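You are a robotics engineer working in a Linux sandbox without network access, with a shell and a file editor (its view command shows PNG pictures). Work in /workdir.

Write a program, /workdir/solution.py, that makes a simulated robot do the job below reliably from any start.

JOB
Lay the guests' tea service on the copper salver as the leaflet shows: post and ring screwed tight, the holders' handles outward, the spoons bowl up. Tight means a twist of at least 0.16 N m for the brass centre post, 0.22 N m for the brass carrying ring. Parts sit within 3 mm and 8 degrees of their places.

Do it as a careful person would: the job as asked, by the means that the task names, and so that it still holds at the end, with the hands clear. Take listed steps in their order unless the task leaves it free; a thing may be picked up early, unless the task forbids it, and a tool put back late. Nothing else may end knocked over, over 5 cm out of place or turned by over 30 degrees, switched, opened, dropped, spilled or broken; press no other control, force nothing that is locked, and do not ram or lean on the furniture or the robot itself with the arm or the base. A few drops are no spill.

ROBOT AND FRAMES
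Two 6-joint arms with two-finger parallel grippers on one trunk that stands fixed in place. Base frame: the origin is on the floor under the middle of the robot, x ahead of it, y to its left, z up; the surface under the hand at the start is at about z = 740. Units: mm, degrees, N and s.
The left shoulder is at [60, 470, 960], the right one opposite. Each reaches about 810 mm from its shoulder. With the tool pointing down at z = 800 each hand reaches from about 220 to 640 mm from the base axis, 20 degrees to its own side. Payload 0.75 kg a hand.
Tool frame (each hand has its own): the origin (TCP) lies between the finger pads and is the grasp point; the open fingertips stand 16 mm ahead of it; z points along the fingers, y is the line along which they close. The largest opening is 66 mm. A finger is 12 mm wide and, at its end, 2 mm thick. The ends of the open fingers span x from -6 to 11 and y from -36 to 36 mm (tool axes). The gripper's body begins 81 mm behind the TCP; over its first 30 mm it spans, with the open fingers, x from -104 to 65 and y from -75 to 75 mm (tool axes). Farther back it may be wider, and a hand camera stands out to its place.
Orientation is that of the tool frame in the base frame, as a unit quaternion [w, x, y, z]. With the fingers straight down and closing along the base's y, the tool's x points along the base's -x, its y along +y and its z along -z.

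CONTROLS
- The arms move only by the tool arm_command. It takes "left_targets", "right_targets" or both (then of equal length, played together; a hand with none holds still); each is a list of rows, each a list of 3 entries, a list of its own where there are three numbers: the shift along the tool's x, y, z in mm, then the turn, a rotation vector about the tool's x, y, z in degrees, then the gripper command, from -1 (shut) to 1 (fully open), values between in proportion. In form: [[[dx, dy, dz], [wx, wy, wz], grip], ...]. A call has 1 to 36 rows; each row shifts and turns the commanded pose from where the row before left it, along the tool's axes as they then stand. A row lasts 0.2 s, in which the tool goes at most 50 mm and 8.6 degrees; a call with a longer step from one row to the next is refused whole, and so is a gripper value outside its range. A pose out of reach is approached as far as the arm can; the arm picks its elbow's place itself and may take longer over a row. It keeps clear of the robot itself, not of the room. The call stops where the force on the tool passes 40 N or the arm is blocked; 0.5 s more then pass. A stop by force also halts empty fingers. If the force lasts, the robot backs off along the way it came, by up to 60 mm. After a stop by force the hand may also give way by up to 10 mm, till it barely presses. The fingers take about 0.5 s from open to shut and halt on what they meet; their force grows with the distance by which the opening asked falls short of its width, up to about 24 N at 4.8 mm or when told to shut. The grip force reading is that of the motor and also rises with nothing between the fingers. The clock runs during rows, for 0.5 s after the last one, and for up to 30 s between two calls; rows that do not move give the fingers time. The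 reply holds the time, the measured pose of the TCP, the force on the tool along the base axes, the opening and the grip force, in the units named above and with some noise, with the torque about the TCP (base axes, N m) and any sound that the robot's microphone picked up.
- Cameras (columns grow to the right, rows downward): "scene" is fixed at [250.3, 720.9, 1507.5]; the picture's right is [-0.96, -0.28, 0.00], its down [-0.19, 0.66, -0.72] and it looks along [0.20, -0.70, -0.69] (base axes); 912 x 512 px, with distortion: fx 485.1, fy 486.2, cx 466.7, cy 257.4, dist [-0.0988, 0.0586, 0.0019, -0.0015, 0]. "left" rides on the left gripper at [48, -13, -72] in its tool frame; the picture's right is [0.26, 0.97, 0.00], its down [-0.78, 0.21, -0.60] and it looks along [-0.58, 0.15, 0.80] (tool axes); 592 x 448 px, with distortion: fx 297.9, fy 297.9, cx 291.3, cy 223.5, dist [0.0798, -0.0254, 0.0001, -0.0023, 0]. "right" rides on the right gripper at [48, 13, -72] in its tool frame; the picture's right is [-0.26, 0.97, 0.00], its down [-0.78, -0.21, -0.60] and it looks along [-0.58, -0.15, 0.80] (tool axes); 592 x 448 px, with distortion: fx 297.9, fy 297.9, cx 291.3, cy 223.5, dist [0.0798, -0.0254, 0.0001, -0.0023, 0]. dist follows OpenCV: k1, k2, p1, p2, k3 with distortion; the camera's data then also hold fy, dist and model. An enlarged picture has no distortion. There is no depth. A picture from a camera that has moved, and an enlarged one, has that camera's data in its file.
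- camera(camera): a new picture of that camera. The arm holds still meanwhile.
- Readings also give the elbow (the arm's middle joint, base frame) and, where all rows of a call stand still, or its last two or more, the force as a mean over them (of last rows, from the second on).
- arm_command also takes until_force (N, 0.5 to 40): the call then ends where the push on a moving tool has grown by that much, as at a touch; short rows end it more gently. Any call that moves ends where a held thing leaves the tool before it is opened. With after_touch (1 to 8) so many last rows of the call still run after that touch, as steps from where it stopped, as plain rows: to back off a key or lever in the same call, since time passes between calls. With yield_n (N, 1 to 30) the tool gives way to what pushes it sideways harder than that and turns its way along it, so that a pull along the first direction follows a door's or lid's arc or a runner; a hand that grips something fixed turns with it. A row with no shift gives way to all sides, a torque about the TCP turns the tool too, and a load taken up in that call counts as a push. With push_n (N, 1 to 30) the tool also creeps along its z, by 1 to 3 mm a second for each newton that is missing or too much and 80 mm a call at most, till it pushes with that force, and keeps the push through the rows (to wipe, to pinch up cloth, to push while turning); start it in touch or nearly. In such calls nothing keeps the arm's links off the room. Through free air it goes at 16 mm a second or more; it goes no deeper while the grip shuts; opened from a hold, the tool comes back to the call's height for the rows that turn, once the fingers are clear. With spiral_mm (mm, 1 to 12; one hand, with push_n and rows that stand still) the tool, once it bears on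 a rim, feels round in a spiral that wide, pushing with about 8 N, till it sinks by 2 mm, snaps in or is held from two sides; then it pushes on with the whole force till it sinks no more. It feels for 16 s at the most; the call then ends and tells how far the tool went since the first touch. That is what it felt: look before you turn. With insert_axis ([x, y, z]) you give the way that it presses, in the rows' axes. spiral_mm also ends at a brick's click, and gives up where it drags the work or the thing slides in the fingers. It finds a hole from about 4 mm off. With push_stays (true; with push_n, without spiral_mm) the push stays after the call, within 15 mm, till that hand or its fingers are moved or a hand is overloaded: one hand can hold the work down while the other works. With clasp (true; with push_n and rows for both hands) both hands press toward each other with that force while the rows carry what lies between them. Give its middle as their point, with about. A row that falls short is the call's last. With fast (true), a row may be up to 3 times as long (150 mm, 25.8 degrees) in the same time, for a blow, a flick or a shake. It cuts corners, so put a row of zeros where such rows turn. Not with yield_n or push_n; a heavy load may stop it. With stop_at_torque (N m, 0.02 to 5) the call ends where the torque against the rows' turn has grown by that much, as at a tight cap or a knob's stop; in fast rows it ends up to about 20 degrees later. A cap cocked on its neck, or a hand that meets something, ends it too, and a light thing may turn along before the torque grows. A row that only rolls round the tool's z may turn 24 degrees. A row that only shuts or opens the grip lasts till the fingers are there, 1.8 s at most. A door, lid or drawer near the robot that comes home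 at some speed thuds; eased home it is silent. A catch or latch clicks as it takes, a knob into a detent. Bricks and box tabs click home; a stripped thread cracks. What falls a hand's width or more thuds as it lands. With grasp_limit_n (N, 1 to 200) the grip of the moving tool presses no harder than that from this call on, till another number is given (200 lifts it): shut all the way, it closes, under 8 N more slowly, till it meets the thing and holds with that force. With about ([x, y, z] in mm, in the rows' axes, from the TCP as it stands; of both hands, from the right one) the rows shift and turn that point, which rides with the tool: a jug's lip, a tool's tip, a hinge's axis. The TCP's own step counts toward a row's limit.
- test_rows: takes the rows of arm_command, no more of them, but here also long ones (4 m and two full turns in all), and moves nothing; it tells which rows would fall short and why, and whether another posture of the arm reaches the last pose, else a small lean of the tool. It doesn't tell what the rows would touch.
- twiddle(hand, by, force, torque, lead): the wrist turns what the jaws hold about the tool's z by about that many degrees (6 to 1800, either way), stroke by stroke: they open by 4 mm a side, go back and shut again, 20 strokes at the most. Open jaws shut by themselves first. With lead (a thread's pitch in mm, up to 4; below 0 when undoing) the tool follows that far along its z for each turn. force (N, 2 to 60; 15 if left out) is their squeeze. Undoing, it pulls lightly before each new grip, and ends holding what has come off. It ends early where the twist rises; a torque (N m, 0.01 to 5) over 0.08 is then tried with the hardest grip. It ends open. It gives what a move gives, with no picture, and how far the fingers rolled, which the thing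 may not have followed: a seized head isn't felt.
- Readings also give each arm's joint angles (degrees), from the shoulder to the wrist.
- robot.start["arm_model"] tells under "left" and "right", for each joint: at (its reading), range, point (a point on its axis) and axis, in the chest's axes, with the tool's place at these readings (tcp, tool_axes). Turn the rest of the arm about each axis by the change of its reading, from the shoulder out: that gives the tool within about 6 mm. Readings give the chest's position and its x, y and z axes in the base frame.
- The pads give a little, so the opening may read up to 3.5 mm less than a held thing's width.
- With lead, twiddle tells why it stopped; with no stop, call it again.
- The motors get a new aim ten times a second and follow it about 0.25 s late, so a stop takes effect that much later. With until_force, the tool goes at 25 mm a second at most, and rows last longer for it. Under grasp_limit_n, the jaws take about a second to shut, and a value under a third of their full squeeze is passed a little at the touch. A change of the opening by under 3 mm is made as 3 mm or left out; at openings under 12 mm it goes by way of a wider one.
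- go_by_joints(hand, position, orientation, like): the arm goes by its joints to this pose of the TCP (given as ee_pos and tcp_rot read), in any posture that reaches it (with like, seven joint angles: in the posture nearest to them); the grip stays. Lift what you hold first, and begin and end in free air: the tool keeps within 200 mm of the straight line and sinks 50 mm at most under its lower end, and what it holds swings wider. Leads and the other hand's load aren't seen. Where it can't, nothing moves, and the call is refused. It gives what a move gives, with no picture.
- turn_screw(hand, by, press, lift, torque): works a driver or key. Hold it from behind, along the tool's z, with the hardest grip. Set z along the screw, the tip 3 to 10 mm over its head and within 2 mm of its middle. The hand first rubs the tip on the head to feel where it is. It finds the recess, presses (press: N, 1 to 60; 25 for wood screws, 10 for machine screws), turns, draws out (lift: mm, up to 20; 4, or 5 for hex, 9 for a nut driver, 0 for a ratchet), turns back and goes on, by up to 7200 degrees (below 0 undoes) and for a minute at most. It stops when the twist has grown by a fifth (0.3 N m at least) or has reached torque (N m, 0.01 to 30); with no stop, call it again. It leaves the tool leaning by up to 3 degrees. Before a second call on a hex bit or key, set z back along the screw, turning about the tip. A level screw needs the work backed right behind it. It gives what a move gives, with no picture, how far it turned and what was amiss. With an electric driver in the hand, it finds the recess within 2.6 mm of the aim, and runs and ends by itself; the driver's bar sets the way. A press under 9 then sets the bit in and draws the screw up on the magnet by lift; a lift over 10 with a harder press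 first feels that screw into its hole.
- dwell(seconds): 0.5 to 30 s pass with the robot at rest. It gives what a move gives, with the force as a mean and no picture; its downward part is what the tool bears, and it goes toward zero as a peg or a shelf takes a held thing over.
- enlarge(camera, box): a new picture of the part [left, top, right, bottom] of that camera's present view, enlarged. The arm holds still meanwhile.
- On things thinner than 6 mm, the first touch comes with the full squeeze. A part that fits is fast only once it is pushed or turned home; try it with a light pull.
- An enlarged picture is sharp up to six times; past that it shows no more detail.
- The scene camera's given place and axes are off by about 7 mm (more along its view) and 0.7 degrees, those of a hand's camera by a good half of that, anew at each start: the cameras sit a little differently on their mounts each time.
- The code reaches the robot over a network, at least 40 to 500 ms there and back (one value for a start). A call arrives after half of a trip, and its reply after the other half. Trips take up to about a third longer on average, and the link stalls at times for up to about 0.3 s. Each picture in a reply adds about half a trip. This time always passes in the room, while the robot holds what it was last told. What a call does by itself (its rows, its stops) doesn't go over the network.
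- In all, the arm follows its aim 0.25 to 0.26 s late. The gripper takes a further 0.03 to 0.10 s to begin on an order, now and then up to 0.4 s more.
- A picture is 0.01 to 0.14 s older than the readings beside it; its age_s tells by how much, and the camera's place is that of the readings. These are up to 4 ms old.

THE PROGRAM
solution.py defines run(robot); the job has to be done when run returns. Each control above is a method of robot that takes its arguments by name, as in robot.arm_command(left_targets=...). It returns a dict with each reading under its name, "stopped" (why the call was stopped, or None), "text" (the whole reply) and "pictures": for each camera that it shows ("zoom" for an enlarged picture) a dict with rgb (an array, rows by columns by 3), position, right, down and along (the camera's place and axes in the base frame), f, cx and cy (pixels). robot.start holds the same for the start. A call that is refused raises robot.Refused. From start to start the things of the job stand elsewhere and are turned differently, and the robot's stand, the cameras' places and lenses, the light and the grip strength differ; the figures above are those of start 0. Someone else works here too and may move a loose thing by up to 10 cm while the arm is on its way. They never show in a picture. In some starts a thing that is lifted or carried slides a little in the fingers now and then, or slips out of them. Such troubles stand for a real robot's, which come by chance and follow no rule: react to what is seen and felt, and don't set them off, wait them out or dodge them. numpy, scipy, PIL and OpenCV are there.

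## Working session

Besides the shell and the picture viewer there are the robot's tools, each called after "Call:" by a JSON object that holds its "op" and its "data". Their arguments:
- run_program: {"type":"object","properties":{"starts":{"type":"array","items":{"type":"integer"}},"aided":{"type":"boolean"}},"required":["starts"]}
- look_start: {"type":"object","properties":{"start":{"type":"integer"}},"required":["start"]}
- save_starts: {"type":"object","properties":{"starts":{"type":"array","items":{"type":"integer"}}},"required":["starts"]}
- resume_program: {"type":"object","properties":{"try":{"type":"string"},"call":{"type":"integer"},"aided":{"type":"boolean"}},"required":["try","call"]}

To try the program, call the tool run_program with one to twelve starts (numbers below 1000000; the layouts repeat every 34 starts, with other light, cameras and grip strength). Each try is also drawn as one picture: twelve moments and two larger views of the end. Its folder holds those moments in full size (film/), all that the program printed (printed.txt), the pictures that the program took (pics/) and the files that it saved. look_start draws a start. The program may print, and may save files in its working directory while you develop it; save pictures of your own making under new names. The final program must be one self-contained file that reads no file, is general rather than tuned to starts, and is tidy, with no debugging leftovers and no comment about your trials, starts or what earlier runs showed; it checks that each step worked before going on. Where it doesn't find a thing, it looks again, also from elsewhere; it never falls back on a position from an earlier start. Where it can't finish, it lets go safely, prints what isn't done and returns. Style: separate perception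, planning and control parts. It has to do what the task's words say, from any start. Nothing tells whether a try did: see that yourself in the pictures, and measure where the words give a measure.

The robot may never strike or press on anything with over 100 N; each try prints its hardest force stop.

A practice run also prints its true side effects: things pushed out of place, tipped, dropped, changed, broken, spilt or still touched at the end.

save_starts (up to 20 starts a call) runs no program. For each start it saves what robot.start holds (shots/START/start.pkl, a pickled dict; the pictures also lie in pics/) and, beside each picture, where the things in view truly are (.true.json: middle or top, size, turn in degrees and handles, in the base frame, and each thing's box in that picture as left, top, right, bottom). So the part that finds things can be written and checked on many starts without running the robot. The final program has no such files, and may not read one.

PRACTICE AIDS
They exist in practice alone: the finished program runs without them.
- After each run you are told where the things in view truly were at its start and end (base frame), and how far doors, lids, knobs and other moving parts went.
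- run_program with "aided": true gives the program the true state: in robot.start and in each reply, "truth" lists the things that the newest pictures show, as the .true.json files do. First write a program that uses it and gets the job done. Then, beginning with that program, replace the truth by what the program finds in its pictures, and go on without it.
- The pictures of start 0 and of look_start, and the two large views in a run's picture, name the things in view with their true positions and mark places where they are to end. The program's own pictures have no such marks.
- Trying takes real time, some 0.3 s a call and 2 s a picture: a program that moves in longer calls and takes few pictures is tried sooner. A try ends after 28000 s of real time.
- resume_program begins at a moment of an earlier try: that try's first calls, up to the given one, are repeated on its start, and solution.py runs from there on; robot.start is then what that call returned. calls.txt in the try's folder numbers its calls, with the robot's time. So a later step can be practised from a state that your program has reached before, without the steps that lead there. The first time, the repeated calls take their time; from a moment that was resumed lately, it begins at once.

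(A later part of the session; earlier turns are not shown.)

```bash
cd /workdir; cat src/c_perception.py
```

```text
# ======================================================================================================================
# Perception
# ======================================================================================================================

RANDOM = np.random.default_rng(0)
DIRECTIONS = 8          # edge directions that the response maps tell apart
TEMPLATE_SIZE = 64
TOLL = 15               # the response that clutter gives by chance, which mustn't add up over many views


class View:
    """One undistorted picture of a hand's camera. `mount` and `camera` are filled in by the calibration.

    `beside` tells of the other hand, where that is in the picture: its name, its tool's pose and its opening.
    """

    def __init__(self, hand, picture, joints, opening):
        self.hand, self.joints, self.opening = hand, joints, opening
        self.focal, self.centre = float(picture["f"]), np.array([picture["cx"], picture["cy"]], np.float32)
        self.size = np.array(picture["rgb"].shape[1::-1])
        image = cv2.GaussianBlur(picture["rgb"].astype(np.float32), (0, 0), 0.6)
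        red, green, blue = cv2.split(image)
        total = red + green + blue + 40
        self.features = cv2.merge([np.sqrt(total / 3 - 5) * 0.094, (blue - red) / total * 1.5, (green - red) / total * 2.5])
        self.mount = self.camera = self.maps = self.salver_due = self.beside = None

    @property
    def tool(self):
        return self.camera @ inverse(self.mount)

    def project(self, points):
        return self.focal * points[..., :2] / np.maximum(points[..., 2:], 1) + self.centre

    def sees(self, points):
        """Whether points of the camera's frame are in the picture and not behind a finger or the other hand."""
        pixels = self.project(points)
        seen = (points[:, 2] > 20) & np.all((pixels > 5) & (pixels < self.size - 6), 1)
        seen[seen] = ~fingers_hide(carry(self.mount, points[seen]), self.mount[:3, 3], self.opening, 0.9)
        if self.beside:
            hand, tool, opening = self.beside
            back = inverse(tool) @ self.camera
            behind, eye = carry(back, points[seen]), back[:3, 3]
            seen[seen] = ~(fingers_hide(behind, eye, opening, 2) | GRIPPER_BODY[hand].hides(behind, eye, 4))
        return seen

    def visible_edges(self, shape, pose, others=(), pixels_apart=4.0):
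        """The edge samples in view of a shape at a pose in the camera's frame, behind others (shape, pose)."""
        eye = inverse(pose)[:3, 3]
        return self.shown(shape.edges(eye, pixels_apart * norm(eye - shape.centre) / self.focal), pose, others)

    def shown(self, samples, pose, others):
        samples = samples[self.sees(carry(pose, samples[:, :3]))]
        for other, other_pose in others:
            back = inverse(other_pose)
            samples = samples[~other.hides(carry(back @ pose, samples[:, :3]), back[:3, 3])]
        return samples

    def nearest_edges(self, pixels, along, spread):
        """For each pixel, how far across its direction the most likely edge lies, and how clear that edge is."""
        across = np.column_stack([along[:, 1], -along[:, 0]])
        reach = np.ceil(2.5 * spread) + 2
        offsets = np.arange(-reach, reach + 0.1, 0.5)
        taps = (pixels[:, None, None] + offsets[:, None, None] * across[:, None, None]
                + np.array([-1.5, 0, 1.5])[:, None] * along[:, None, None]).reshape(len(pixels), -1, 2)
        profile = cv2.remap(self.features, taps.astype(np.float32), None, cv2.INTER_LINEAR,
                            borderMode=cv2.BORDER_REPLICATE).reshape(len(pixels), -1, 3, 3).mean(2)
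        slope, offsets = norm(profile[:, 2:] - profile[:, :-2]), offsets[2:-2]
        before, here, after = slope[:, :-2], slope[:, 1:-1], slope[:, 2:]
        merit = ((here >= after) & (here > before)) * here / (here + 0.06) * np.exp(-0.5 * (offsets / spread) ** 2)
        best = np.arange(len(pixels)), merit.argmax(1)
        before, here, after = before[best], here[best], after[best]
        distance = offsets[best[1]] + 0.25 * (before - after) / np.minimum(before - 2 * here + after, -1e-9)
        found = merit[best] > 0
        return np.where(found, distance, 0), found * here ** 2 / (here ** 2 + 0.04 ** 2)

    def misfit(self, samples, pose, spread):
        """Each sample's distance to its edge in the picture, the edge's clarity and the distance's rate of change."""
        points, tangents = carry(pose, samples[:, :3]), samples[:, 3:6] @ pose[:3, :3].T
        slant = points[:, :2] / points[:, 2:]
        along = unit(tangents[:, :2] - slant * tangents[:, 2:])
        distance, clarity = self.nearest_edges(self.project(points), along, spread)
        rate = np.column_stack([along[:, 1], -along[:, 0], along[:, 0] * slant[:, 1] - along[:, 1] * slant[:, 0]])
        rate = (rate * self.focal / points[:, 2:]) @ pose[:3, :3]
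        return distance, clarity, np.hstack([rate, np.cross(samples[:, :3], rate)])

    def response_maps(self):
        """For each direction, by how many per cent an edge near each pixel beats chance; zero on the fingers."""
        if self.maps is None:
            gx, gy = (cv2.Sobel(self.features, cv2.CV_32F, dx, 1 - dx) / 8 for dx in (1, 0))
            xx, yy, xy = (cv2.GaussianBlur(product.sum(2), (0, 0), 0.9) for product in (gx * gx, gy * gy, gx * gy))
            power, angle = np.hypot(xx - yy, 2 * xy), np.arctan2(2 * xy, xx - yy)
            strength = power / (power + 0.015 ** 2) * power / (xx + yy + 1e-9)
            maps = np.array([cv2.GaussianBlur(cv2.dilate(strength * np.maximum(-np.cos(angle - double), 0) ** 2,
                                                         np.ones((3, 3))), (0, 0), 1.3) for double in circle(DIRECTIONS)])
            maps -= 0.15 + 0.6 * cv2.blur(maps.mean(0), (15, 15))
            columns, rows = np.meshgrid(*(np.linspace(0, size - 1, size // 6) for size in self.size))
            rays = np.column_stack([(np.column_stack([columns.ravel(), rows.ravel()]) - self.centre) / self.focal,
                                    np.ones(rows.size)])
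            clear = self.sees(300 * rays).reshape(rows.shape) if self.mount is not None else np.ones(rows.shape)
            self.maps = (100 * maps * (cv2.resize(clear.astype(np.float32), tuple(self.size.tolist())) > 0.9)).astype(np.int8)
            self.maps[:, [0, -1]] = self.maps[:, :, [0, -1]] = 0
        return self.maps

    def discount(self, shape, pose):
        """Takes the edges of a known shape at a pose out of the response maps."""
        pose, known = inverse(self.camera) @ pose, np.zeros(self.size[::-1], np.uint8)
        if self.sees(carry(pose, shape.rims[::9, :3])).any():
            columns, rows = self.project(carry(pose, self.visible_edges(shape, pose, (), 1.5)[:, :3])).round().astype(int).T
            known[rows, columns] = 1
            known = cv2.dilate(known, np.ones((5, 5), np.uint8)) > 0
            self.response_maps()[:, known] = np.minimum(self.response_maps()[:, known], TOLL)

    def response(self, samples, poses, toll=0):
        """The mean response of edge samples (one set, or a set for each pose) at poses in the camera's frame.

        Each sample that is in view pays a `toll`.
        """
        samples, poses = samples.astype(np.float32, copy=False), poses.astype(np.float32)
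        points = poses[:, :3, :3] @ np.swapaxes(samples[..., :3], -1, -2) + poses[:, :3, 3:]
        tangents = poses[:, :3, :3] @ np.swapaxes(samples[..., 3:6], -1, -2)
        depth = np.maximum(points[:, 2], 1)
        x, y = points[:, 0] / depth, points[:, 1] / depth
        angle = np.arctan2(tangents[:, 1] - y * tangents[:, 2], tangents[:, 0] - x * tangents[:, 2])
        width, height = self.size.tolist()
        index = ((angle * (DIRECTIONS / np.pi) + (DIRECTIONS + 0.5)).astype(np.int32) % DIRECTIONS * height
                 + np.clip(y * self.focal + (self.centre[1] + 0.5), 0, height - 1).astype(np.int32)) * width
        index += np.clip(x * self.focal + (self.centre[0] + 0.5), 0, width - 1).astype(np.int32)
        responses = self.response_maps().ravel()[index]
        return np.sum((responses - np.int8(toll) * (responses != 0)) * samples[..., 6], 1) / (100 * samples[..., 6].sum(-1))


def fit(edges_at, poses_of, start, mean, information, spreads):
    """Gauss-Newton on the distances between modelled and pictured edges, with a normal prior on the parameters.

    poses_of(parameters) lists poses in a camera's frame; edges_at(poses) lists the view and the edge samples of each.
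    Returns the parameters, their information matrix, and the matches: for each pose, the weights of the matched and of
    the visible samples, and the sum of their responses.
    """
    state, nudges = start.copy(), np.vstack([np.zeros(len(start)), 1e-5 * np.eye(len(start))])
    for spread in spreads:
        terms = edges_at(poses_of(state))
        for _ in range(2):
            total, pull, matches = information.copy(), information @ (mean - state), []
            for (view, samples), poses in zip(terms, poses_of(state + nudges)):
                if len(samples) < 4:
                    matches.append((0.0, 0.0, 0.0))
                    continue
                distance, clarity, rate = view.misfit(samples, poses[0], spread)
                weight = samples[:, 6] * clarity / (1 + (distance / (0.8 * spread)) ** 2) ** 2
                weight *= min(1, 130 / (weight.sum() + 1e-9)) / spread ** 2
                rate = rate @ to_step(inverse(poses[0]) @ poses[1:]).T / 1e-5
                total += rate.T @ (rate * weight[:, None])
                pull += rate.T @ (weight * distance)
                response = view.response(samples, poses[:1])[0] if spread == 1 else 0
                matches.append((samples[:, 6] @ (clarity * (np.abs(distance) < 1)), *samples[:, 6].sum() * np.array([1, response])))
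            state = state + np.linalg.solve(total, pull)
    return state, total, np.array(matches)


NO_MATCHES = np.zeros((1, 3))


def support(matches):
    """The share of the visible edge samples that lie on edges of the pictures; low where few are visible."""
    matched, visible, _ = np.reshape(matches, (-1, 3)).sum(0)
    return matched / (visible + 4)


def presence(matches):
    """How surely a fitted thing is there: about 1 if it is, even in a blurred picture, and under 0.5 by chance."""
    matched, visible, responded = np.reshape(matches, (-1, 3)).sum(0)
    return (matched + responded) / (visible + 12)


def explore(score, mean, spread, count, keep):
    """A random search about the mean, which then narrows; returns the best few parameter sets."""
    trials = mean + np.vstack([np.zeros(len(mean)), RANDOM.normal(size=(count, len(mean))) @ spread.T])
    best = trials[np.argsort(-np.concatenate([score(part) for part in np.array_split(trials, count // 5000 + 1)]))[:16]]
    for scale in (0.3, 0.15, 0.07, 0.03):
        trials = best[:, None] + scale * RANDOM.normal(size=(len(best), 40, len(mean))) @ spread.T
        trials[:, 0] = best
        scores = score(trials.reshape(-1, len(mean))).reshape(len(best), -1)
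        best = trials[np.arange(len(best)), scores.argmax(1)]
    return best[np.argsort(-scores.max(1))[:keep]]


def carry_samples(pose, samples, weight):
    return np.column_stack([carry(pose, samples[:, :3]), samples[:, 3:6] @ pose[:3, :3].T, weight * samples[:, 6]])


def thinned(samples, count):
    return samples[np.linspace(0, len(samples) - 1, count).astype(int)]


class Calibration:
    """A Kalman filter over both arms' joint offsets, give and camera mounts, and the places of mat and salver."""

    ARM = {"left": 0, "right": 16}
    ARM_SPREAD = np.r_[np.array([1.5, 1, 1.5, 3, 1.5, 3.5]) * DEG, np.array([0.15, 0.3, 0.7, 0.7]) * DEG,
                       4, 4, 4, np.full(3, 0.5 * DEG)]
    VIEW_SPREAD = np.r_[0.7, 0.7, 0.7, np.full(3, 0.13 * DEG)]      # what is left unexplained in a single view
    RIDER_WEIGHT = 0.4          # of the edges of a thing on the salver, whose place there is less sure

    def __init__(self):
        self.state = np.r_[np.zeros(32), 460, 120, 0, 0, 0, 0]
        self.covariance = np.diag(np.r_[self.ARM_SPREAD, self.ARM_SPREAD, 70, 80, 3 * DEG, 0.5, 0.5, 0.3 * DEG] ** 2)

    def joint_errors(self, hand, joints, state=None):
        """By how much the true joint angles exceed the readings."""
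        own = (self.state if state is None else state)[..., self.ARM[hand]:]
        errors = own[..., :6] + 0 * joints
        errors[..., 1:5] += own[..., 6:10] * weight_torques(hand, joints)[..., 1:5]
        return errors

    def mount(self, hand, state=None):
        return CAMERA_MOUNT[hand] @ to_pose((self.state if state is None else state)[..., self.ARM[hand]:][..., 10:16])

    def mat(self, state=None):
        state = self.state if state is None else state
        return shift(state[..., 32], state[..., 33], MAT_Z) @ turn(Z, state[..., 34])

    def salver(self, state=None):
        state = self.state if state is None else state
        return self.mat(state) @ shift(state[..., 35], state[..., 36]) @ turn(Z, state[..., 37])

    def camera(self, view, state):
        tool = tool_pose(view.hand, view.joints + self.joint_errors(view.hand, view.joints, state))
        return tool @ self.mount(view.hand, state) @ to_pose(state[..., 38:])

    def doubts(self, pushed=0.0, shaken=None):
        """The spreads to add to the state's, followed by those of a single view.

        They are wider where the salver may have been `pushed` so far, or where the arm of a `shaken` hand is mistrusted.
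        """
        spreads = np.r_[np.zeros(35), pushed, pushed, min(pushed / 150, 9 * DEG), self.VIEW_SPREAD * (2 if shaken else 1)]
        if shaken:
            spreads[self.ARM[shaken]:][:10] = 0.2 * self.ARM_SPREAD[:10]
        return spreads

    def loosen_salver(self, distance):
        self.covariance = self.covariance + np.diag(self.doubts(distance)[:38] ** 2)

    def loosen_mat(self, distance):
        self.covariance[32:35, 32:35] += np.diag([distance, distance, distance / 400]) ** 2

    def push_salver(self, motion):
        self.state[35:37] += (motion @ self.mat()[:3, :3])[:2]
        self.loosen_salver(norm(motion) / 4)

    def fit_mount(self, view):
        """Finds where the camera sits on the hand, from the outline of the open, empty fingers."""
        outline = thinned(fingers_shape(view.opening).rims[:, [0, 1, 2, 3, 4, 5, 13]], 130)

        def poses_of(state):
            return [inverse(self.mount(view.hand, state))]

        start, = explore(lambda states: view.response(outline, poses_of(states)[0]), self.state,
                         1.2 * np.linalg.cholesky(self.covariance), 4000, 1)
        state, information, matches = fit(lambda poses: [(view, outline)], poses_of, start, self.state,
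                                          np.linalg.inv(self.covariance), (3, 2, 1, 1))
        view.maps = None
        if support(matches) > 0.6:
            self.state, self.covariance = state, np.linalg.inv(information)
< truncated lines 266-506 >
...he spots and their lowest points at the levels."""
    middle, lowest = carry(turns, kind.shape.centre), carry(turns, kind.hull)[..., 2].min(-1)
    return shift(spots[:, 0, None] - middle[:, 0], spots[:, 1, None] - middle[:, 1], levels[:, None] - lowest) @ turns


def rest_poses(world, kind, lean, spots):
    """The poses in which a loose thing may rest over the spots, also propped on the mat's edge."""
    turns = rest_turns(kind, lean)
    poses = [stood(kind, turns, spots, world.level(spots))]
    beyond, mat = world.beyond_mat(spots), world.calibration.mat()
    outward = np.sign(carry(inverse(mat), spots)[:, :2])
    for axis, side, prop in itertools.product((X, Y), (-1, 1), (12 * DEG, 24 * DEG)):
        near = spots[(np.abs(beyond[:, axis] - 12) < 22) & (beyond[:, 1 - axis] < 15) & (outward[:, axis] == side)]
        tipped = turned_about(np.zeros(3), np.cross(UP, mat[:3, axis] * side) * prop) @ turns
        poses.append(stood(kind, tipped, near, np.full(len(near), TABLE_Z)))
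    return np.concatenate([group.reshape(-1, 4, 4) for group in poses])


def settled(world, kind, pose):
    """The pose set exactly into a rest on flat ground if it is close to one, else None."""
    lean = min(kind.rests, key=lambda rest: abs(rest * DEG - tilt_of(pose))) * DEG
    middle = carry(pose, kind.shape.centre)
    rest = turned_about(middle, unit(np.cross(UP, pose[:3, 2])) * (lean - tilt_of(pose))) @ pose
    if kind.period == np.pi and np.sin(lean) > 0.5:
        rest = rest @ turn(Z, -np.arctan(rest[2, 0] / rest[2, 1]))
    points = carry(rest, kind.hull)
    gaps = points[:, 2] - world.level(points)
    flat = np.ptp(world.level(np.vstack([points[gaps < gaps.min() + 0.5].mean(0), middle]))) == 0
    return shift(z=-gaps.min()) @ rest if flat and abs(lean - tilt_of(pose)) < 5 * DEG and -9 < gaps.min() < 4 else None


LOOSE_SPREAD = (4, 4, 3, 6 * DEG, 6 * DEG, 12 * DEG)
RESTING_SPREAD = (4, 4, 0.4, 0.4 * DEG, 0.4 * DEG, 12 * DEG)
BRASS = np.array([0, -0.67, 0.8])        # the blend of a view's features that is high for yellow and low for red
VIEW_SLACK = 1.0                # by how much the views of a survey disagree
SEEN, ABSENT = 0.6, 0.42        # the presence from which a known thing counts as seen, and that under which it is gone


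def handle_shown(view, pose, others):
    """For each spin of a holder at a pose in the camera's frame, how much of its handle shows as a bar of brass."""
    samples = view.shown(HANDLES, pose, others + [(HOLDER_CUP, pose)])
    if not len(samples):
        return np.zeros(len(HANDLE_SPINS))
    points = carry(pose, samples[:, :3])
    across = unit(np.cross(points, samples[:, 3:6] @ pose[:3, :3].T))
    offsets = np.array([-1.4, 0, 1.4, -5.5, -4.8, -4.2, 4.2, 4.8, 5.5])
    taps = view.project(points[:, None] + offsets[:, None] * across[:, None]).astype(np.float32)
    bar, *sides = cv2.remap(view.features, taps, None, cv2.INTER_LINEAR).reshape(-1, 3, 3, 3).mean(2).swapaxes(0, 1)
    merits = np.min([(bar @ BRASS + 0.05) / 0.05, *(((bar - sides) @ BRASS + 0.03) / 0.04), *((norm(bar - sides) - 0.08) / 0.15)], 0)
    return np.bincount(samples[:, 7].astype(int), np.clip(merits, -0.3, 1) * samples[:, 6], len(HANDLE_SPINS))


def fit_oriented(world, views, kind, pose, spread, thing, search=0, slack=0.0):
    """As fit_thing, but an upright holder is turned to where the views show its handle; a known one rather not by much."""
    if kind is not HOLDER or tilt_of(pose) > 40 * DEG:
        return fit_thing(world, views, kind, pose, spread, thing, search, slack=slack)
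    pose = fit_thing(world, views, kind, pose, (*spread[:5], 0.3 * DEG), thing, search, slack=slack)[0]
    scores = sum(handle_shown(view, inverse(view.camera) @ pose, world.occluders(view, thing)) for view in views)
    scores += bool(thing) * 0.5 * np.exp(-0.5 * (HANDLE_SPINS / (15 * DEG)) ** 2)
    return fit_thing(world, views, kind, pose @ turn(Z, HANDLE_SPINS[scores.argmax()]), (*spread[:5], 2 * DEG), thing, slack=slack)


def refine(world, views, kind, pose, thing=None):
    """Fits a loose thing near the pose, as resting flat if the views allow it. Returns the pose and its matches."""
    merits = {view: view.sees(carry(inverse(view.camera) @ pose, kind.skin[::10])).mean()
              * (1 - norm(view.camera[:3, 3] - pose[:3, 3]) / 600) for view in views}
    views = sorted((view for view in views if merits[view] > max(0.08, 0.5 * max(merits.values()))), key=merits.get)[-3:]
    if not views:
        return pose, NO_MATCHES
    slack = VIEW_SLACK * (len(views) > 1)
    pose, matches = fit_oriented(world, views, kind, pose, LOOSE_SPREAD, thing, 300, slack)
    rest = settled(world, kind, pose)
    if rest is not None:
        sunk = rest[2, 3] > pose[2, 3] + 2
        rest, rest_matches = fit_oriented(world, views, kind, rest, RESTING_SPREAD, thing, slack=slack)
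        if support(rest_matches) > support(matches) - (0.15 if sunk else 0.06):
            return rest, rest_matches
    return pose, matches


def overlaps(kind, pose, thing):
    """Whether a thing of the kind at the pose would take up another one's room."""
    inner = kind.shape.centre + 0.7 * (kind.skin[::4] - kind.shape.centre)
    points = carry(inverse(thing.pose) @ pose, inner)
    return np.mean(np.all(points @ thing.kind.faces[:, :3].T + thing.kind.faces[:, 3] < 0, 1)) > 0.12


def busy_spots(world, views, low, high, step=4.0):
    """The spots of a region of the mat's frame that no view shows to be bare and that some view shows at all."""
    x, y = grid(np.arange(low[0], high[0], step), np.arange(low[1], high[1], step))
    spots = carry(world.calibration.mat(), np.column_stack([x, y, np.full(len(x), 8.0)]))
    bare, shown = np.zeros(len(spots), bool), np.zeros(len(spots), bool)
    for view in views:
        maps, ahead = view.response_maps(), carry(inverse(view.camera), spots)
        to_edge = cv2.distanceTransform(((maps.max(0) < 30) & maps.any(0)).astype(np.uint8), cv2.DIST_L2, 3)
        column, row = np.clip(view.project(ahead), 0, view.size - 1).astype(int).T
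        seen = maps[:, row, column].any(0) & (ahead[:, 2] > 40) & (norm(ahead) < 480)
        bare |= seen & (to_edge[row, column] * ahead[:, 2] / view.focal > 30)
        shown |= seen
    return spots[shown & ~bare]


def distinctness(world, views, kind, pose):
    """How well the edges of a thing at the pose stand out from clutter; nothing for a glass without its blue band."""
    responses, weights, tints = [0.0], [1.0], [[-1.0]]
    for view in views:
        seen = inverse(view.camera) @ pose
        samples = view.visible_edges(kind.shape, seen, world.occluders(view), 2)
        if norm(seen[:3, 3]) < 450 and len(samples) > 20:
            band = carry(seen, GLASS_BAND)
            columns, rows = view.project(band[view.sees(band)]).round().astype(int).T
            responses, weights = responses + [view.response(samples, seen[None])[0]], weights + [samples[:, 6].sum()]
            tints.append(np.max([view.features[rows + i, columns + j, 1] for i, j in zip(*grid(*[np.arange(-1, 2)] * 2))], 0))
    return np.average(responses, weights=weights) * (kind is not GLASS or np.percentile(np.concatenate(tints), 88) > 0.03)


def detect(world, views, kind, lean, spots, least):
    """Adds to the world the things of the kind with that lean which the views show, while some are missing.

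    Their support and distinctness have to add up to the `least`.
    """
    for thing in world.things:
        if thing.place is None and thing.kind is not SPOON:
            spots = spots[norm(spots[:, :2] - thing.middle[:2]) > 0.75 * thing.kind.hull[:, 1].max() + 4]
    if not len(spots) or len(world.of_kind(kind)) >= kind.count:
        return
    poses = rest_poses(world, kind, lean, spots)
    poses = poses[np.argsort(-evidence(views, kind, poses, 6))[:max(3000, len(poses) // 40)]]
    scores = evidence(views, kind, poses)
    candidates = []
    for _ in range(kind.count - len(world.of_kind(kind)) + 4):
        if not len(poses) or scores.max() < 0.03:
            break
        pose = poses[scores.argmax()]
        apart = norm(carry(poses, kind.shape.centre) - carry(pose, kind.shape.centre)) > 14
        poses, scores = poses[apart], scores[apart]
        pose, matches = refine(world, views, kind, pose)
        if support(matches) > 0.45 * least and matches[:, 0].sum() > 25:
            candidates.append((support(matches) + distinctness(world, views, kind, pose), pose))
    for merit, pose in sorted(candidates, key=lambda candidate: -candidate[0]):
        if (merit > least and len(world.of_kind(kind)) < kind.count
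                and not any(overlaps(kind, pose, thing) for thing in world.things)):
            world.things.append(Thing(kind, pose))
            for view in views:
                view.discount(kind.shape, pose)


def fit_spoon(world, views, pose, thing=None):
    """Fits a spoon that stands in a stand or a tube near the pose, however it leans. Returns the pose and its matches."""
    socket = min(world.sockets(), key=lambda socket: norm(socket[:2, 3] - pose[:2, 3]))
    if norm(socket[:2, 3] - pose[:2, 3]) > 12:
        return pose, NO_MATCHES
    fits = []
    for spins in [[yaw_of(pose)]] * bool(thing) + [circle(24)[:12]]:
        lean, heading, spin = grid(np.array([0, 4 * DEG]), circle(6), spins)
        poses = shift(*socket[:3, 3]) @ turn(Z, heading) @ turn(X, lean) @ turn(Z, spin - heading)
        fits.append(fit_thing(world, views, SPOON, poses[evidence(views, SPOON, poses).argmax()],
                              (0.8, 0.8, 0.5, 2.5 * DEG, 2.5 * DEG, 10 * DEG), thing, 300, shift(*socket[:3, 3] + 20 * UP)))
    return fits[-1] if support(fits[-1][1]) > support(fits[0][1]) + 0.1 else fits[0]


def fit_seated(world, views, kind, pose, thing=None):
    """Fits a thing that stands near the pose, in or on another one; as sitting level if the views allow it.

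    Returns its pose and the matches.
    """
    if kind is SPOON:
        return fit_spoon(world, views, pose, thing)
    if kind.period == np.pi and not thing:
        spun = pose @ turn(Z, circle(72)[:36])
        pose = spun[evidence(views, kind, spun).argmax()]
    pose, matches = fit_oriented(world, views, kind, pose, (2, 2, 3, 3 * DEG, 3 * DEG, 6 * DEG), thing, 300)
    height = MAT_Z + LAYOUT[kind][0, 2, 3]
    if kind not in TIGHT and tilt_of(pose) < 7 * DEG and abs(pose[2, 3] - height) < 4:
        level = shift(*carry(pose, kind.height / 2 * UP)[:2], height) @ turn(Z, yaw_of(pose))
        level, level_matches = fit_oriented(world, views, kind, level, RESTING_SPREAD, thing, 300)
        if support(level_matches) > support(matches) - 0.05:
            return level, level_matches
    return pose, matches


def measure(world, views, thing):
    """Corrects the pose of a known thing, if the views show it there. Returns the matches."""
    if thing.place is not None or thing.socketed:
        pose, matches = fit_seated(world, views, thing.kind, thing.pose, thing)
    else:
        pose, matches = refine(world, views, thing.kind, thing.pose, thing)
    if presence(matches) > SEEN:
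        thing.pose = pose
    return matches


def vanished(world, view):
    """The known things of which the view should show a good part, and that aren't there."""
    gone = []
    for thing in world.movable():
        pose = inverse(view.camera) @ thing.pose
        if norm(pose[:3, 3]) < 330 and view.sees(carry(pose, thing.kind.skin[::10])).mean() > 0.6:
            samples = view.visible_edges(thing.kind.shape, pose, world.occluders(view, thing))
            if samples[:, 6].sum() > 60:
                distance, clarity, _ = view.misfit(samples, pose, 2.0)
                if samples[:, 6] @ (clarity * (np.abs(distance) < 2)) < 0.5 * samples[:, 6].sum():
                    fitted = fit_thing(world, [view], thing.kind, thing.pose, LOOSE_SPREAD, thing, 300)
                    gone += [thing] * int(presence(fitted[1]) < ABSENT)
    return gone


USUAL_RESTS = ((HOLDER, 0), (DISH, 0), (LID, 0), (GLASS, 0), (POST, 0), (RING, 0), (RING, 99), (GLASS, 86))


def recognise(world, low, high, least, anyhow):
    """Adds the missing things that the world's views show in a region of the mat's frame; `least` is as for detect.

    With `anyhow`, they may also be on the salver, or lie in a way that only a fall brings about.
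    """
    salver, spots = world.calibration.salver(), busy_spots(world, world.views, low, high)
    for view, (shape, pose) in itertools.product(world.views, world.bodies()):
        view.discount(shape, pose)
    seats = [(SPOON, socket) for socket in world.empty_sockets() if anyhow or norm((socket - salver)[:2, 3]) > SALVER_RADIUS]
    seats += [(kind, pose) for kind in KINDS[:-1] if anyhow
              for place, pose in enumerate(salver @ LAYOUT[kind]) if not world.at_place(kind, place)]
    fits = [(kind, *fit_seated(world, world.views, kind, seat)) for kind, seat in seats if kind in world.missing()]
    for kind, pose, matches in sorted(fits, key=lambda fitted: -presence(fitted[2])):
        if kind in world.missing() and presence(matches) > (0.76 if anyhow else SEEN):
            world.things.append(Thing(kind, pose))
            world.things[-1].place = world.place_of(world.things[-1])
    x, y, _ = carry(inverse(world.calibration.mat()), spots).T
    pictured = (x > LEAFLET_FOOT - 8) & (y > LEAFLET_SPAN[0]) & (y < LEAFLET_SPAN[1] - 75)
    spots = spots[~pictured & (anyhow | (norm(spots[:, :2] - salver[:2, 3]) > SALVER_RADIUS + 8))]
    unusual = tuple((kind, lean) for kind in KINDS for lean in kind.rests if (kind, lean) not in USUAL_RESTS + ((SPOON, 0),))
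    for kind, lean in USUAL_RESTS + unusual * anyhow:
        detect(world, world.views, kind, lean, spots, least)


HELD_SPREAD = (2.5, 0.8, 2, 3 * DEG, 5 * DEG, 5 * DEG)
EDGE_ON_SPREAD = (0.2, 0.8, 0.2, 3 * DEG, 0.1 * DEG, 2 * DEG)       # a hand's own camera can't tell how a spoon swings
SPOON_IN_VIEW = 60              # the weight of edges that show, unless the fingers hide the handle


def fit_held(world, views, kind, in_hand):
    """The pose in the tool's frame of a thing between the fingers, near the given one; None if it isn't seen there.

    The first of the views is that of the hand itself.
    """
    tool, opening, edge_on = views[0].tool, views[0].opening, kind is SPOON and len(views) == 1
    spread = np.array(EDGE_ON_SPREAD if edge_on else HELD_SPREAD)
    for looseness, search in ((1, 300), (2.2, 3000), (5, 10000)):
        pose, matches = fit_thing(world, views, kind, tool @ in_hand, looseness * spread, search=search, frame=tool)
        if edge_on and matches[0, 1] < SPOON_IN_VIEW:
            break
        width, middle = pinch(carry(inverse(tool) @ pose, kind.fine_skin), opening + 8)
        seen = min(presence(matches), presence(matches[len(views) > 1:])) > SEEN + 0.04 * looseness
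        if seen and abs(width - opening) < 5 and abs(middle) < 3:
            return inverse(tool) @ pose
    return None
```

```bash
cd /workdir; sed -n 262,510p src/c_perception.py
```

```text
                                          np.linalg.inv(self.covariance), (3, 2, 1, 1))
        view.maps = None
        if support(matches) > 0.6:
            self.state, self.covariance = state, np.linalg.inv(information)
        return support(matches) > 0.6

    def locate(self, view, things, held=None):
        """Finds the view's camera from the mat, the salver and what sits on it, and learns from it.

        Returns whether they were seen. Where the fit is poor, the arm is mistrusted, and then the salver's place.
        """
        view.mount, view.camera = self.mount(view.hand), self.camera(view, np.r_[self.state, np.zeros(6)])

        def poses_of(state):
            back = inverse(self.camera(view, state))
            return [back @ self.salver(state), back @ self.mat(state)]

        def edges_at(poses):
            bodies = [(SALVER, poses[0])] + [(thing.kind.shape, poses[0] @ inverse(self.salver()) @ thing.pose)
                                             for thing in things if thing.place is not None]
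            riding = len(bodies)
            bodies += [(thing.kind.shape, poses[1] @ inverse(self.mat()) @ thing.pose) for thing in things if thing.place is None]
            bodies += [(held[0].shape, inverse(view.mount) @ held[1])] if held else []
            samples = [carry_samples(inverse(poses[0]) @ pose, view.visible_edges(shape, pose, bodies[:i] + bodies[i + 1:], 7),
                                     self.RIDER_WEIGHT if i else 1) for i, (shape, pose) in enumerate(bodies[:riding])]
            return [(view, np.vstack(samples)), (view, view.visible_edges(MAT, poses[1], bodies, 7))]

        state, information, matches = self.fit_view(view, poses_of, edges_at, self.doubts())
        view.salver_due = matches[0, 1]
        if support(matches) < 0.68 and matches[:, 1].sum() > 80:
            other = self.fit_view(view, poses_of, edges_at, self.doubts(shaken=view.hand))
            if support(other[2]) > support(matches) + 0.03:
                state, information, matches = other
        for pushed, gain in ((8, 0.04), (25, 0.08), (55, 0.08)):
            if view.salver_due > 60 and support(matches[0]) < 0.5:
                other = self.fit_view(view, poses_of, edges_at, self.doubts(pushed))
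                if (support(other[2][0]) > support(matches[0]) + gain and presence(other[2][0]) > 0.7 + gain
                        and other[2][0, 0] > 12 * pushed ** 0.5):
                    state, information, matches = other
        if presence(matches) < 0.6 or matches[:, 0].sum() < 10 or matches[0, 1] > 60 and presence(matches[0]) < 0.66:
            return False
        self.state, self.covariance = state[:38], np.linalg.inv(information)[:38, :38]
        view.mount, view.camera = self.mount(view.hand), self.camera(view, state)
        return True

    def fit_view(self, view, poses_of, edges_at, doubts):
        """Fits the state to a view, with a search first where the doubt calls for one. Returns what `fit` does."""
        mean, covariance = np.r_[self.state, np.zeros(6)], np.pad(self.covariance, (0, 6)) + np.diag(doubts ** 2)
        spread, expected = np.linalg.cholesky(covariance), [samples for _, samples in edges_at(poses_of(mean))]
        salver_doubt, doubt = (norm(view.project(carry(guesses @ inverse(pose), 200 * UP)).std(0)) for guesses, pose
                               in zip(poses_of(mean + RANDOM.normal(size=(60, 44)) @ spread.T), poses_of(mean)))
        widest, starts, spreads = max(doubt, salver_doubt * (len(expected[0]) > 20)), [mean], (3, 1.7, 1)
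        if widest > 4.5:
            outlines = [thinned(samples if len(samples) > 20 and doubt < 25 else shape.edges(inverse(pose)[:3, 3], 4), 70)
                        for samples, shape, pose in zip(expected, (SALVER, MAT), poses_of(mean))]
            starts += list(explore(lambda states: sum(map(view.response, outlines, poses_of(states))), mean, 1.2 * spread,
                                   int(np.clip(10 * widest ** 2, 2000, 40000)), 2))
            spreads = (4, 3, 2, 1.4, 1)
        state, information, matches = max((fit(edges_at, poses_of, start, mean, np.linalg.inv(covariance), spreads)
                                           for start in starts), key=lambda result: result[2][:, 0].sum() * support(result[2]))
        matches[:, ::2] *= doubt < 6 or matches[:, 0].sum() > 100
        return state, information, matches


class Thing:
    """A part that has been found. `place` numbers where on the salver it sits, once it does."""

    def __init__(self, kind, pose):
        self.kind, self.pose, self.place, self.tight = kind, pose, None, False

    @property
    def middle(self):
        return carry(self.pose, self.kind.shape.centre)

    @property
    def socketed(self):
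        """Whether it is a spoon that stands in a tube or a stand."""
        return self.kind is SPOON and tilt_of(self.pose) < 20 * DEG


class World:
    """What is known of the table, and the views that show it as it now is. A thing in a hand isn't among its things."""

    def __init__(self):
        self.calibration, self.things, self.views = Calibration(), [], []

    def locate(self, view, held=None):
        """Finds the view's camera. What was measured against the mat or the salver follows their better estimates."""
        mat, salver = self.calibration.mat(), self.calibration.salver()
        seen = self.calibration.locate(view, self.things, held)
        with_mat, with_salver = self.calibration.mat() @ inverse(mat), self.calibration.salver() @ inverse(salver)
        for thing in self.things:
            thing.pose = (with_mat if thing.place is None else with_salver) @ thing.pose
        for earlier in self.views:
            earlier.camera = with_mat @ earlier.camera
        return seen

    def on_salver(self, thing):
        return norm(thing.middle[:2] - self.calibration.salver()[:2, 3]) < SALVER_RADIUS

    def push_salver(self, motion):
        """Takes note that the salver has been slid, with all that is on it."""
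        for thing in list(filter(self.on_salver, self.things)):
            thing.pose = shift(*motion) @ thing.pose
        self.calibration.push_salver(motion)
        self.views.clear()

    def of_kind(self, kind):
        return [thing for thing in self.things if thing.kind is kind]

    def others(self, thing):
        return [other for other in self.things if other is not thing]

    def missing(self):
        return [kind for kind in KINDS if len(self.of_kind(kind)) < kind.count]

    def at_place(self, kind, place):
        return next((thing for thing in self.of_kind(kind) if thing.place == place), None)

    def movable(self):
        """The things that aren't screwed down, or clamped by the ring."""
        clamped = any(ring.tight for ring in self.of_kind(RING))
        return [thing for thing in self.things if not (thing.tight or clamped and thing.kind is DISH)]

    def cover_of(self, thing):
        """The topmost glass or lid that is stacked on a thing, or None."""
        above = [other for other in self.others(thing) if other.kind in (GLASS, LID)
                 and norm(other.pose[:2, 3] - thing.pose[:2, 3]) < 12 and other.pose[2, 3] > thing.pose[2, 3] + 5]
        return max(above, key=lambda other: other.pose[2, 3], default=None)

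    def sockets(self):
        """The poses of the salver's tubes and of the stands."""
        return np.vstack([self.calibration.salver() @ TUBES, self.calibration.mat() @ STANDS])

    def empty_sockets(self):
        return [pose for pose in self.sockets()
                if all(norm(thing.pose[:2, 3] - pose[:2, 3]) > 12 for thing in self.things if thing.socketed)]

    def place_of(self, thing, slack=1.0):
        """The number of the place on the salver that the thing's pose fits, or None; `slack` scales the tolerances.

        A thing on the stud, on the pin or in a tube is guided by that, so it only has to be about there.
        """
        kind = thing.kind
        slack *= 1 if kind in (HOLDER, GLASS, LID) else 2.2
        waist, rise = (20 if kind is SPOON else kind.height / 2) * UP, THREAD_DEPTH * (kind in TIGHT and not thing.tight)
        for place, pose in enumerate(self.calibration.salver() @ LAYOUT[kind]):
            local = inverse(pose) @ thing.pose
            x, y, z = carry(local, waist) - waist
            askew = np.hypot(tilt_of(local) / 6.5, yaw_of(local) * (kind is HOLDER) / 5.5) / DEG
            if max(np.hypot(x, y) / 2.2, -z / 6, (z - rise) / 3.2, askew) < slack:
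                return place
        return None

    def beyond_mat(self, points):
        """How far points lie outside the mat along its x and y; negative inside."""
        local = carry(inverse(self.calibration.mat()), points)[..., :2]
        return np.maximum(MAT_EXTENT[0] - local, local - MAT_EXTENT[1])

    def level(self, points):
        """The height of the table, the mat or the salver's floor under the points."""
        on_salver = norm(points[..., :2] - self.calibration.salver()[:2, 3]) < SALVER_RADIUS
        return np.where(self.beyond_mat(points).max(-1) < 0, MAT_Z + SALVER_FLOOR * on_salver, TABLE_Z)

    def bodies(self, without=None):
        """The shapes and poses of all that is known, but for one thing."""
        return ([(other.kind.shape, other.pose) for other in self.others(without)]
                + [(SALVER, self.calibration.salver()), (MAT, self.calibration.mat())])

    def occluders(self, view, thing=None):
        return [(shape, inverse(view.camera) @ pose) for shape, pose in self.bodies(thing)]


def fit_thing(world, views, kind, pose, spread, thing=None, search=0, frame=None, slack=0.0):
    """Fits a thing's pose to the views. `spread` is the doubt about its shift and turn in a frame, or about its middle.

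    With `search`, so many random poses are tried first; with `slack`, each camera may be that far off to the sides.
    A spoon's hollow may face either way. Returns the pose and the matches.
    """
    frame = shift(*carry(pose, kind.shape.centre)) if frame is None else frame
    backs, others = [inverse(view.camera) for view in views], [world.occluders(view, thing) for view in views]

    def poses_of(state, guess):
        moved = frame @ to_pose(state[..., :6]) @ (inverse(frame) @ guess)
        return [shift(*state[..., 6 + 2 * i:8 + 2 * i].T) @ back @ moved for i, back in enumerate(backs)]

    def edges_at(poses):
        return [(view, view.visible_edges(kind.shape, seen, hiding)) for view, seen, hiding in zip(views, poses, others)]

    spread = np.r_[spread, np.full(2 * len(views) * bool(slack), slack)]
    zero, fits = np.zeros(len(spread)), []
    for guess in (pose, pose @ turn(Z, np.pi))[:1 + (kind is SPOON)]:
        starts, poses = [zero], functools.partial(poses_of, guess=guess)
        if search:
            outlines = [thinned(kind.shape.edges(inverse(seen)[:3, 3], 2), TEMPLATE_SIZE) for seen in poses(zero)]
            starts += list(explore(lambda states: sum(map(View.response, views, outlines, poses(states))), zero,
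                                   np.diag(spread), search, 2))
        for start in starts:
            state, _, matches = fit(edges_at, poses, start, zero, np.diag(spread ** -2), (3, 2, 1.3, 1))
            fits.append((support(matches) - 0.004 * np.sum((state / spread) ** 2),
                         frame @ to_pose(state[:6]) @ inverse(frame) @ guess, matches))
    return max(fits, key=lambda result: result[0])[1:]


def templates(kind, eyes):
    """Sets of edge samples of the kind for viewpoints in its own frame, from a table by direction."""
    towards = unit(eyes - kind.shape.centre)
    keys = (np.round(np.arccos(np.clip(towards[:, 2], -1, 1)) / (10 * DEG)).astype(int) * 24
            + np.round(np.arctan2(towards[:, 1], towards[:, 0]) / (15 * DEG)).astype(int) % 24)
    present, index = np.unique(keys, return_inverse=True)
    for key in set(present.tolist()) - set(kind.templates):
        eye = carry(turn(Z, key % 24 * 15 * DEG) @ turn(Y, key // 24 * 10 * DEG), 300 * UP) + kind.shape.centre
        samples = kind.shape.edges(eye, EDGE_SPACING)
        share = np.cumsum(samples[:, 6]) / samples[:, 6].sum()
        kind.templates[key] = samples[np.searchsorted(share, (np.arange(TEMPLATE_SIZE) + 0.5) / TEMPLATE_SIZE)]
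        kind.templates[key][:, 6] = 1
    return np.array([kind.templates[key] for key in present.tolist()], np.float32), index


def evidence(views, kind, poses, stride=1):
    """How well the views bear out the kind at each of the poses, from every stride-th sample of its templates."""
    total, middles = np.zeros(len(poses)), carry(poses, kind.shape.centre)
    for view in views:
        back = inverse(view.camera)
        ahead = carry(back, middles)
        pixels = view.project(ahead)
        chosen = np.flatnonzero((ahead[:, 2] > 40) & (norm(ahead) < 480) & np.all((pixels > 0) & (pixels < view.size), 1))
        for part in np.array_split(chosen, len(chosen) // 8000 + 1) if len(chosen) else ():
            eyes = np.einsum("nji,nj->ni", poses[part, :3, :3], view.camera[:3, 3] - poses[part, :3, 3])
            table, index = templates(kind, eyes)
            total[part] += view.response(table[:, ::stride][index], back @ poses[part], TOLL) * np.minimum(1, 300 / norm(ahead[part]))
    return total


def rest_turns(kind, lean):
    """The orientations in which a thing of the kind may rest with that lean."""
    if lean % 180 == 0:
        return turn(Z, circle(12)[:6] if kind.period == np.pi else np.zeros(1)) @ turn(X, lean * DEG)
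    spins = (np.pi / 2 + np.array([-0.9, 0.9]) * np.pi / 2) if kind is HOLDER else np.zeros(1)
    heading, spin = grid(circle(30), spins)
    return turn(Z, heading) @ turn(X, lean * DEG) @ turn(Z, spin)


def stood(kind, turns, spots, levels):
    """Poses with the given orientations, their middles over the spots and their lowest points at the levels."""
    middle, lowest = carry(turns, kind.shape.centre), carry(turns, kind.hull)[..., 2].min(-1)
    return shift(spots[:, 0, None] - middle[:, 0], spots[:, 1, None] - middle[:, 1], levels[:, None] - lowest) @ turns
```

```bash
cd /workdir; sed -n 1,290p src/f_job.py
```

```text
# ======================================================================================================================
# The job
# ======================================================================================================================

SEARCH_AREA = np.array([[-200.0, -445.0], [262.0, 485.0]])      # in the mat's frame
LANES = {"left": (170, 280, 60, 220), "right": (-60, 30, -150, -10)}    # the y from which each hand may see the salver
SNUG = 0.13                 # N m; a thing that turns freely reads less than this, with the wrist's friction
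MOST_STROKES = 24           # twice what a thread takes
PRESS = 2.5                 # how far the aim passes a thing's seat as it is set down
STILL_SOCKETED = 18.0       # a spoon that has risen by less is surely still in its tube or stand
COLUMN_TOP = 935.0          # of the post with the ring on it
MOST_TRIES = 12             # for each place
MOST_PULLS = 5              # at the salver
MISHAPS = (Setback, ValueError, IndexError)     # the latter two where a fit or a plan has no solution


def alike(one, other, distance, angle):
    step = to_step(inverse(one) @ other)
    return norm(step[:3]) < distance and norm(step[3:]) < angle


def tight_enough(torques, wanted):
    """Whether the torques read so far make sure of the wanted one: the last three by far, or several as the fingers slip."""
    last = np.sort(torques[-7:])
    return np.mean(torques[-3:]) > wanted + 0.11 or last[0] > SNUG and last[-3:].mean() > wanted + 0.07


def pointing_down(hand, x, y, z):
    return joints_for(hand, shift(x, y, z) @ turn(Y, np.pi))


class Job:
    """One arm works at a time, while the idle one waits aside or is out `watching`.

    `held` is the thing in the working hand and `grasp` the way it is held, or is about to be. `traces` are the spots
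    where things were lost that haven't been looked for yet, and `astray` tells that the salver has been lost.
    """

    def __init__(self, robot):
        self.world = World()
        self.arms = {hand: Arm(robot, hand, self.world.calibration) for hand in SIDE}
        self.arm, self.held, self.grasp = self.arms["right"], None, None
        self.traces, self.penalties, self.astray, self.watching = [], {}, False, False
        self.uncalibrated = list(SIDE)

    @property
    def in_hand(self):
        return inverse(self.grasp.pose)

    @property
    def idle(self):
        return next(arm for arm in self.arms.values() if arm is not self.arm)

    # Moving

    def unseen(self):
        """The height up to which there may be things that haven't been found."""
        missing = [kind for kind in KINDS if len(self.world.of_kind(kind)) + bool(self.held and self.held.kind is kind) < kind.count]
        return max([MAT_Z + kind.height for kind in missing] + [COLUMN_TOP * self.astray])

    def reach(self, tool):
        return joints_for(self.arm.hand, within_reach(self.arm.hand, tool)[0])

    def route(self, joints, arm):
        """The legs of a free way for an arm and its load to the joint angles, or None."""
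        clutter, load = Clutter(self.world), np.zeros((0, 3))
        if arm is self.idle:
            clutter.keep_off(self.arm.hand, self.arm.joints, 110)
        elif self.held:
            load = carry(self.in_hand, self.held.kind.skin)
        return plan_route(clutter, arm.hand, arm.joints, joints, max(arm.gap, arm.opening), load,
                          max(CARRY_HEIGHT, self.unseen() + 15))

    def go(self, joints, arm=None):
        """Takes an arm over everything to the joint angles; unless another is given, the working one."""
        arm = arm or self.arm
        if arm is self.arm and self.watching:
            self.park(self.idle)
        legs = self.route(joints, arm)
        if legs is None:
            raise Setback(f"the {arm.hand} arm finds no free way")
        arm.trim, self.watching = np.eye(4), arm is self.idle
        for leg, speed in zip(legs, (BRISK, BRISK, STEADY)):
            if np.ptp(leg, axis=0).max() > 0.3 * DEG:
                arm.follow(leg, speed)

    def park(self, arm):
        self.go(pointing_down(arm.hand, 300, 600 * SIDE[arm.hand], 1060), arm)
        self.watching = False

    def use(self, hand):
        if self.arm is not self.arms[hand]:
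            self.park(self.arm)
            self.arm = self.arms[hand]

    # Looking

    def look(self):
        """A view from where the hand stands, which also tells where the hand and the salver truly are."""
        view = self.arm.picture()
        if not self.world.locate(view, self.held and (self.held.kind, self.in_hand)) and view.salver_due > 100:
            self.astray = True
            raise Setback("the salver isn't where it was")
        self.arm.agree_with(view)
        return view

    def overview(self):
        """Looks for the salver from high up."""
        hand = self.arm.hand
        x, y = self.world.calibration.salver()[:2, 3] + RANDOM.normal(size=2) * 25
        self.go(pointing_down(hand, np.clip(x - 220, 230, 290), np.clip(y, min(LANES[hand]), max(LANES[hand]) - 20), 1020))
        self.world.calibration.loosen_mat(15)
        self.astray = False
        self.look()

    def find_salver(self, hand):
        """Calibrates a hand's camera on its fingers, and its arm on the salver."""
        self.use(hand)
        mounted, views = False, 0
        for i, lane in enumerate(2 * LANES[hand]):
            self.go(pointing_down(hand, 260 + 50 * (i // 4), lane, 1010))
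            view = self.arm.picture()
            mounted = mounted or self.world.calibration.fit_mount(view)
            if mounted and self.world.locate(view):
                self.world.views.append(view)
                views += 1
            if views == 2:
                self.uncalibrated.remove(hand)
                return self.scan(*SEARCH_AREA, 1.4, [hand])
        raise Setback("the salver isn't to be seen")

    def scan(self, low, high, looks, hands=None):
        """Takes views of a region of the mat's frame, till they show each spot about so many times."""
        x, y = grid(*np.linspace(low, high, 32).T)
        for hand in hands or sorted(SIDE, key=lambda hand: hand != self.arm.hand):
            for _ in range(8):
                spots = carry(self.world.calibration.mat(), np.column_stack([x, y, 0 * x]))
                needs = np.clip(looks + 0 * x - sum(coverage(view.hand, view.camera, spots) for view in self.world.views), 0, 1)
                needs *= (spots[:, 1] * SIDE[hand] > 30 * SIDE[hand] - 20) * (spots[:, 0] > 180)
                needs *= np.where(self.world.beyond_mat(spots).max(1) < 30, 1, 0.5)
                if needs.sum() < 0.03 * len(spots):
                    break
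                joints, gain = plan_look(Clutter(self.world, unseen=self.unseen()), hand, self.arms[hand].joints, spots, needs,
                                         self.world.views)
                if gain < 0.015 * len(spots):
                    break
                self.use(hand)
                self.arm.opening = FULL_OPENING
                self.go(joints)
                self.world.views.append(self.look())

    def search(self):
        """Looks for what is missing: about the spots where it was lost, then everywhere, more and more closely."""
        spots = [carry(inverse(self.world.calibration.mat()), trace)[:2] for trace in self.traces]
        stages = [(spot - reach, spot + reach, looks, least, True)
                  for reach, looks, least in ((80, 1.4, 0.88), (150, 2.2, 0.8)) for spot in spots]
        stages += [(*SEARCH_AREA, looks, least, bool(spots) or looks > 3) for looks, least in ((1.4, 0.85), (2.6, 0.78), (3.8, 0.7))]
        for low, high, looks, least, anyhow in stages:
            if self.world.missing():
                self.scan(low, high, looks)
                recognise(self.world, low, high, least, anyhow)
        self.traces = []

    def lose(self, things):
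        """Strikes off things that aren't where they were thought to be."""
        for thing in things:
            self.world.things.remove(thing)
            self.traces.append(thing.middle)
        if things:
            self.world.views.clear()
            raise Setback(f"the {things[0].kind.name} isn't where it was")

    def sight(self, thing):
        """Looks at a thing from where the hand stands, corrects its pose, and checks its neighbours."""
        view = self.look()
        views = [view] + (self.watch() if self.watching else [])
        self.lose(vanished(self.world, view) if presence(measure(self.world, views, thing)) > SEEN else [thing])

    def watch(self):
        """The idle hand's view from where it stands: one if it shows the salver or the mat, else none."""
        view = self.idle.picture()
        view.beside = self.arm.hand, self.arm.tool, self.arm.gap
        return [view] if self.world.locate(view) else []

    def watch_spoon(self):
        """The idle hand's views of the held spoon: about along the line on which the fingers close, then across that."""
        arm, idle, views = self.arm, self.idle, []
        pose, direction = arm.tool @ self.in_hand, arm.tool[:3, 1]
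        clutter = Clutter(self.world, unseen=self.unseen()).keep_off(arm.hand, arm.joints, 160)
        for _ in range(2):
            postures = plan_watch(self.world, clutter, idle.hand, idle.joints, pose, direction)
            joints = next((joints for joints in postures if self.route(joints, idle)), None)
            if joints is not None:
                self.go(joints, idle)
                views += self.watch()
                direction = unit(np.cross(UP, (idle.tool @ CAMERA_MOUNT[idle.hand] - pose)[:3, 3]))
        return views

    def measure_held(self, closely):
        """Looks how the thing sits in the hand. A close look at a spoon, which its own camera sees edge on, takes both."""
        kind = self.held.kind
        views = self.watch_spoon() if closely and kind is SPOON and not self.arm.empty else []
        in_hand = None if self.arm.empty else fit_held(self.world, [self.look()] + views, kind, self.in_hand)
        if in_hand is not None:
            self.grasp = self.grasp.shifted_to(inverse(in_hand))
        elif self.arm.empty or not self.grasp.suits(self.arm.gap):
            raise Setback(f"the {kind.name} isn't between the fingers")

    # Handling

    def grip_for(self, plan, near=None):
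        """Chooses the grasp for a plan, and returns the tool's pose for it."""
        penalty = self.penalties.get((plan.thing, plan.hand), 0)
        grip = plan_grip(self.world, plan, penalty, near)
        if grip is None:
            raise Setback(f"there is no grip on the {plan.thing.kind.name}")
        plan.grasp = grasps_of(plan.thing.kind)[grip[0]]
        return grip[1]

    def approach(self, plan):
        """Brings the open fingers to just before the plan's thing, looking at it on the way; returns the tool's goal."""
        self.use(plan.hand)
        arm, thing = self.arm, plan.thing
        tool = self.grip_for(plan)
        for _ in range(3):
            arm.opening = max(plan.grasp.opening, 40)
            self.go(self.reach(tool @ shift(z=-plan.grasp.back)))
            self.sight(thing)
            tool = self.grip_for(plan, tool)
            if alike(arm.tool, tool @ shift(z=-plan.grasp.back), 14, 14 * DEG):
                break
        else:
            raise Setback(f"the hand doesn't come to rest before the {thing.kind.name}")
        self.grasp, arm.opening = plan.grasp, plan.grasp.opening
        arm.slide(tool @ shift(z=8 - self.grasp.back))
        arm.slide(tool @ shift(z=-self.grasp.depth - 4))
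        level, before = self.grasp.pose[2, 3] * UP, thing.pose
        self.sight(thing)
        if thing.kind is HOLDER and abs(yaw_of(inverse(before) @ thing.pose)) > 10 * DEG:
            raise Setback("the holder's handle isn't where it was")
        tool = shift(*carry(thing.pose, level) - carry(before, level)) @ tool
        arm.settle(tool @ shift(z=-self.grasp.depth - 4), tolerances=(1, 4, 1.5))
        return tool

    def close_on(self, thing, tool):
        """Takes hold of the thing with the tool at a pose. For a lying spoon, the fingertips feel for the ground."""
        arm = self.arm
        arm.slide(tool, SLOW)
        if thing.kind is SPOON and not thing.socketed:
            arm.dip(tool, FINGERTIP * UP, PRESS)
        else:
            arm.settle(tool)
        arm.set_opening(0, thing.kind.mass, LIGHT_GRIP if thing.socketed else FULL_GRIP)
        miss = inverse(tool) @ arm.tool
        miss[1, 3] = 0
        self.held, self.grasp = thing, self.grasp.shifted_to(self.grasp.pose @ miss)
        self.world.things.remove(thing)
        self.world.views.clear()
        if arm.gap < 2 or not self.grasp.suits(arm.gap):
            self.let_go()
            raise Setback(f"the fingers didn't close on the {thing.kind.name}")

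    def draw_out(self, depth):
        """Lifts the held spoon out of its socket, where it would jam unless it is upright and only lightly held."""
        arm, pose = self.arm, self.arm.tool @ self.in_hand
        waist = carry(pose, 18 * UP)
        upright = turned_about(waist, np.cross(pose[:3, 2], UP)) @ arm.tool
        arm.slide(upright, SLOW, carry(self.in_hand, 18 * UP))
        self.world.calibration.loosen_mat(1.0)
        self.lift(depth)
        arm.set_opening(0, self.held.kind.mass)

    def lift(self, depth):
        """Lifts the held thing out of a place of that depth; in steps, as a lagging shoulder would drag it sideways."""
        arm, start, foot = self.arm, self.arm.tool, self.in_hand[:3, 3]
        for rise in np.linspace(0, depth + HOVER, max(int(depth / 13), 0) + 2)[1:]:
            goal = shift(z=rise) @ start
            arm.slide(goal, point=foot)
            if arm.tool[2, 3] < goal[2, 3] - 6:
                arm.settle(goal, foot, (3, 5, 3))
            if arm.tool[2, 3] < goal[2, 3] - 9:
                raise Setback(f"the {self.held.kind.name} doesn't come up")

    def bring(self, places):
        """Carries the held thing to hover over the first of the places that it can go in; returns that and the pose."""
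        arm, tool = self.arm, None
        for _ in range(6):
            arrived = tool is not None
```

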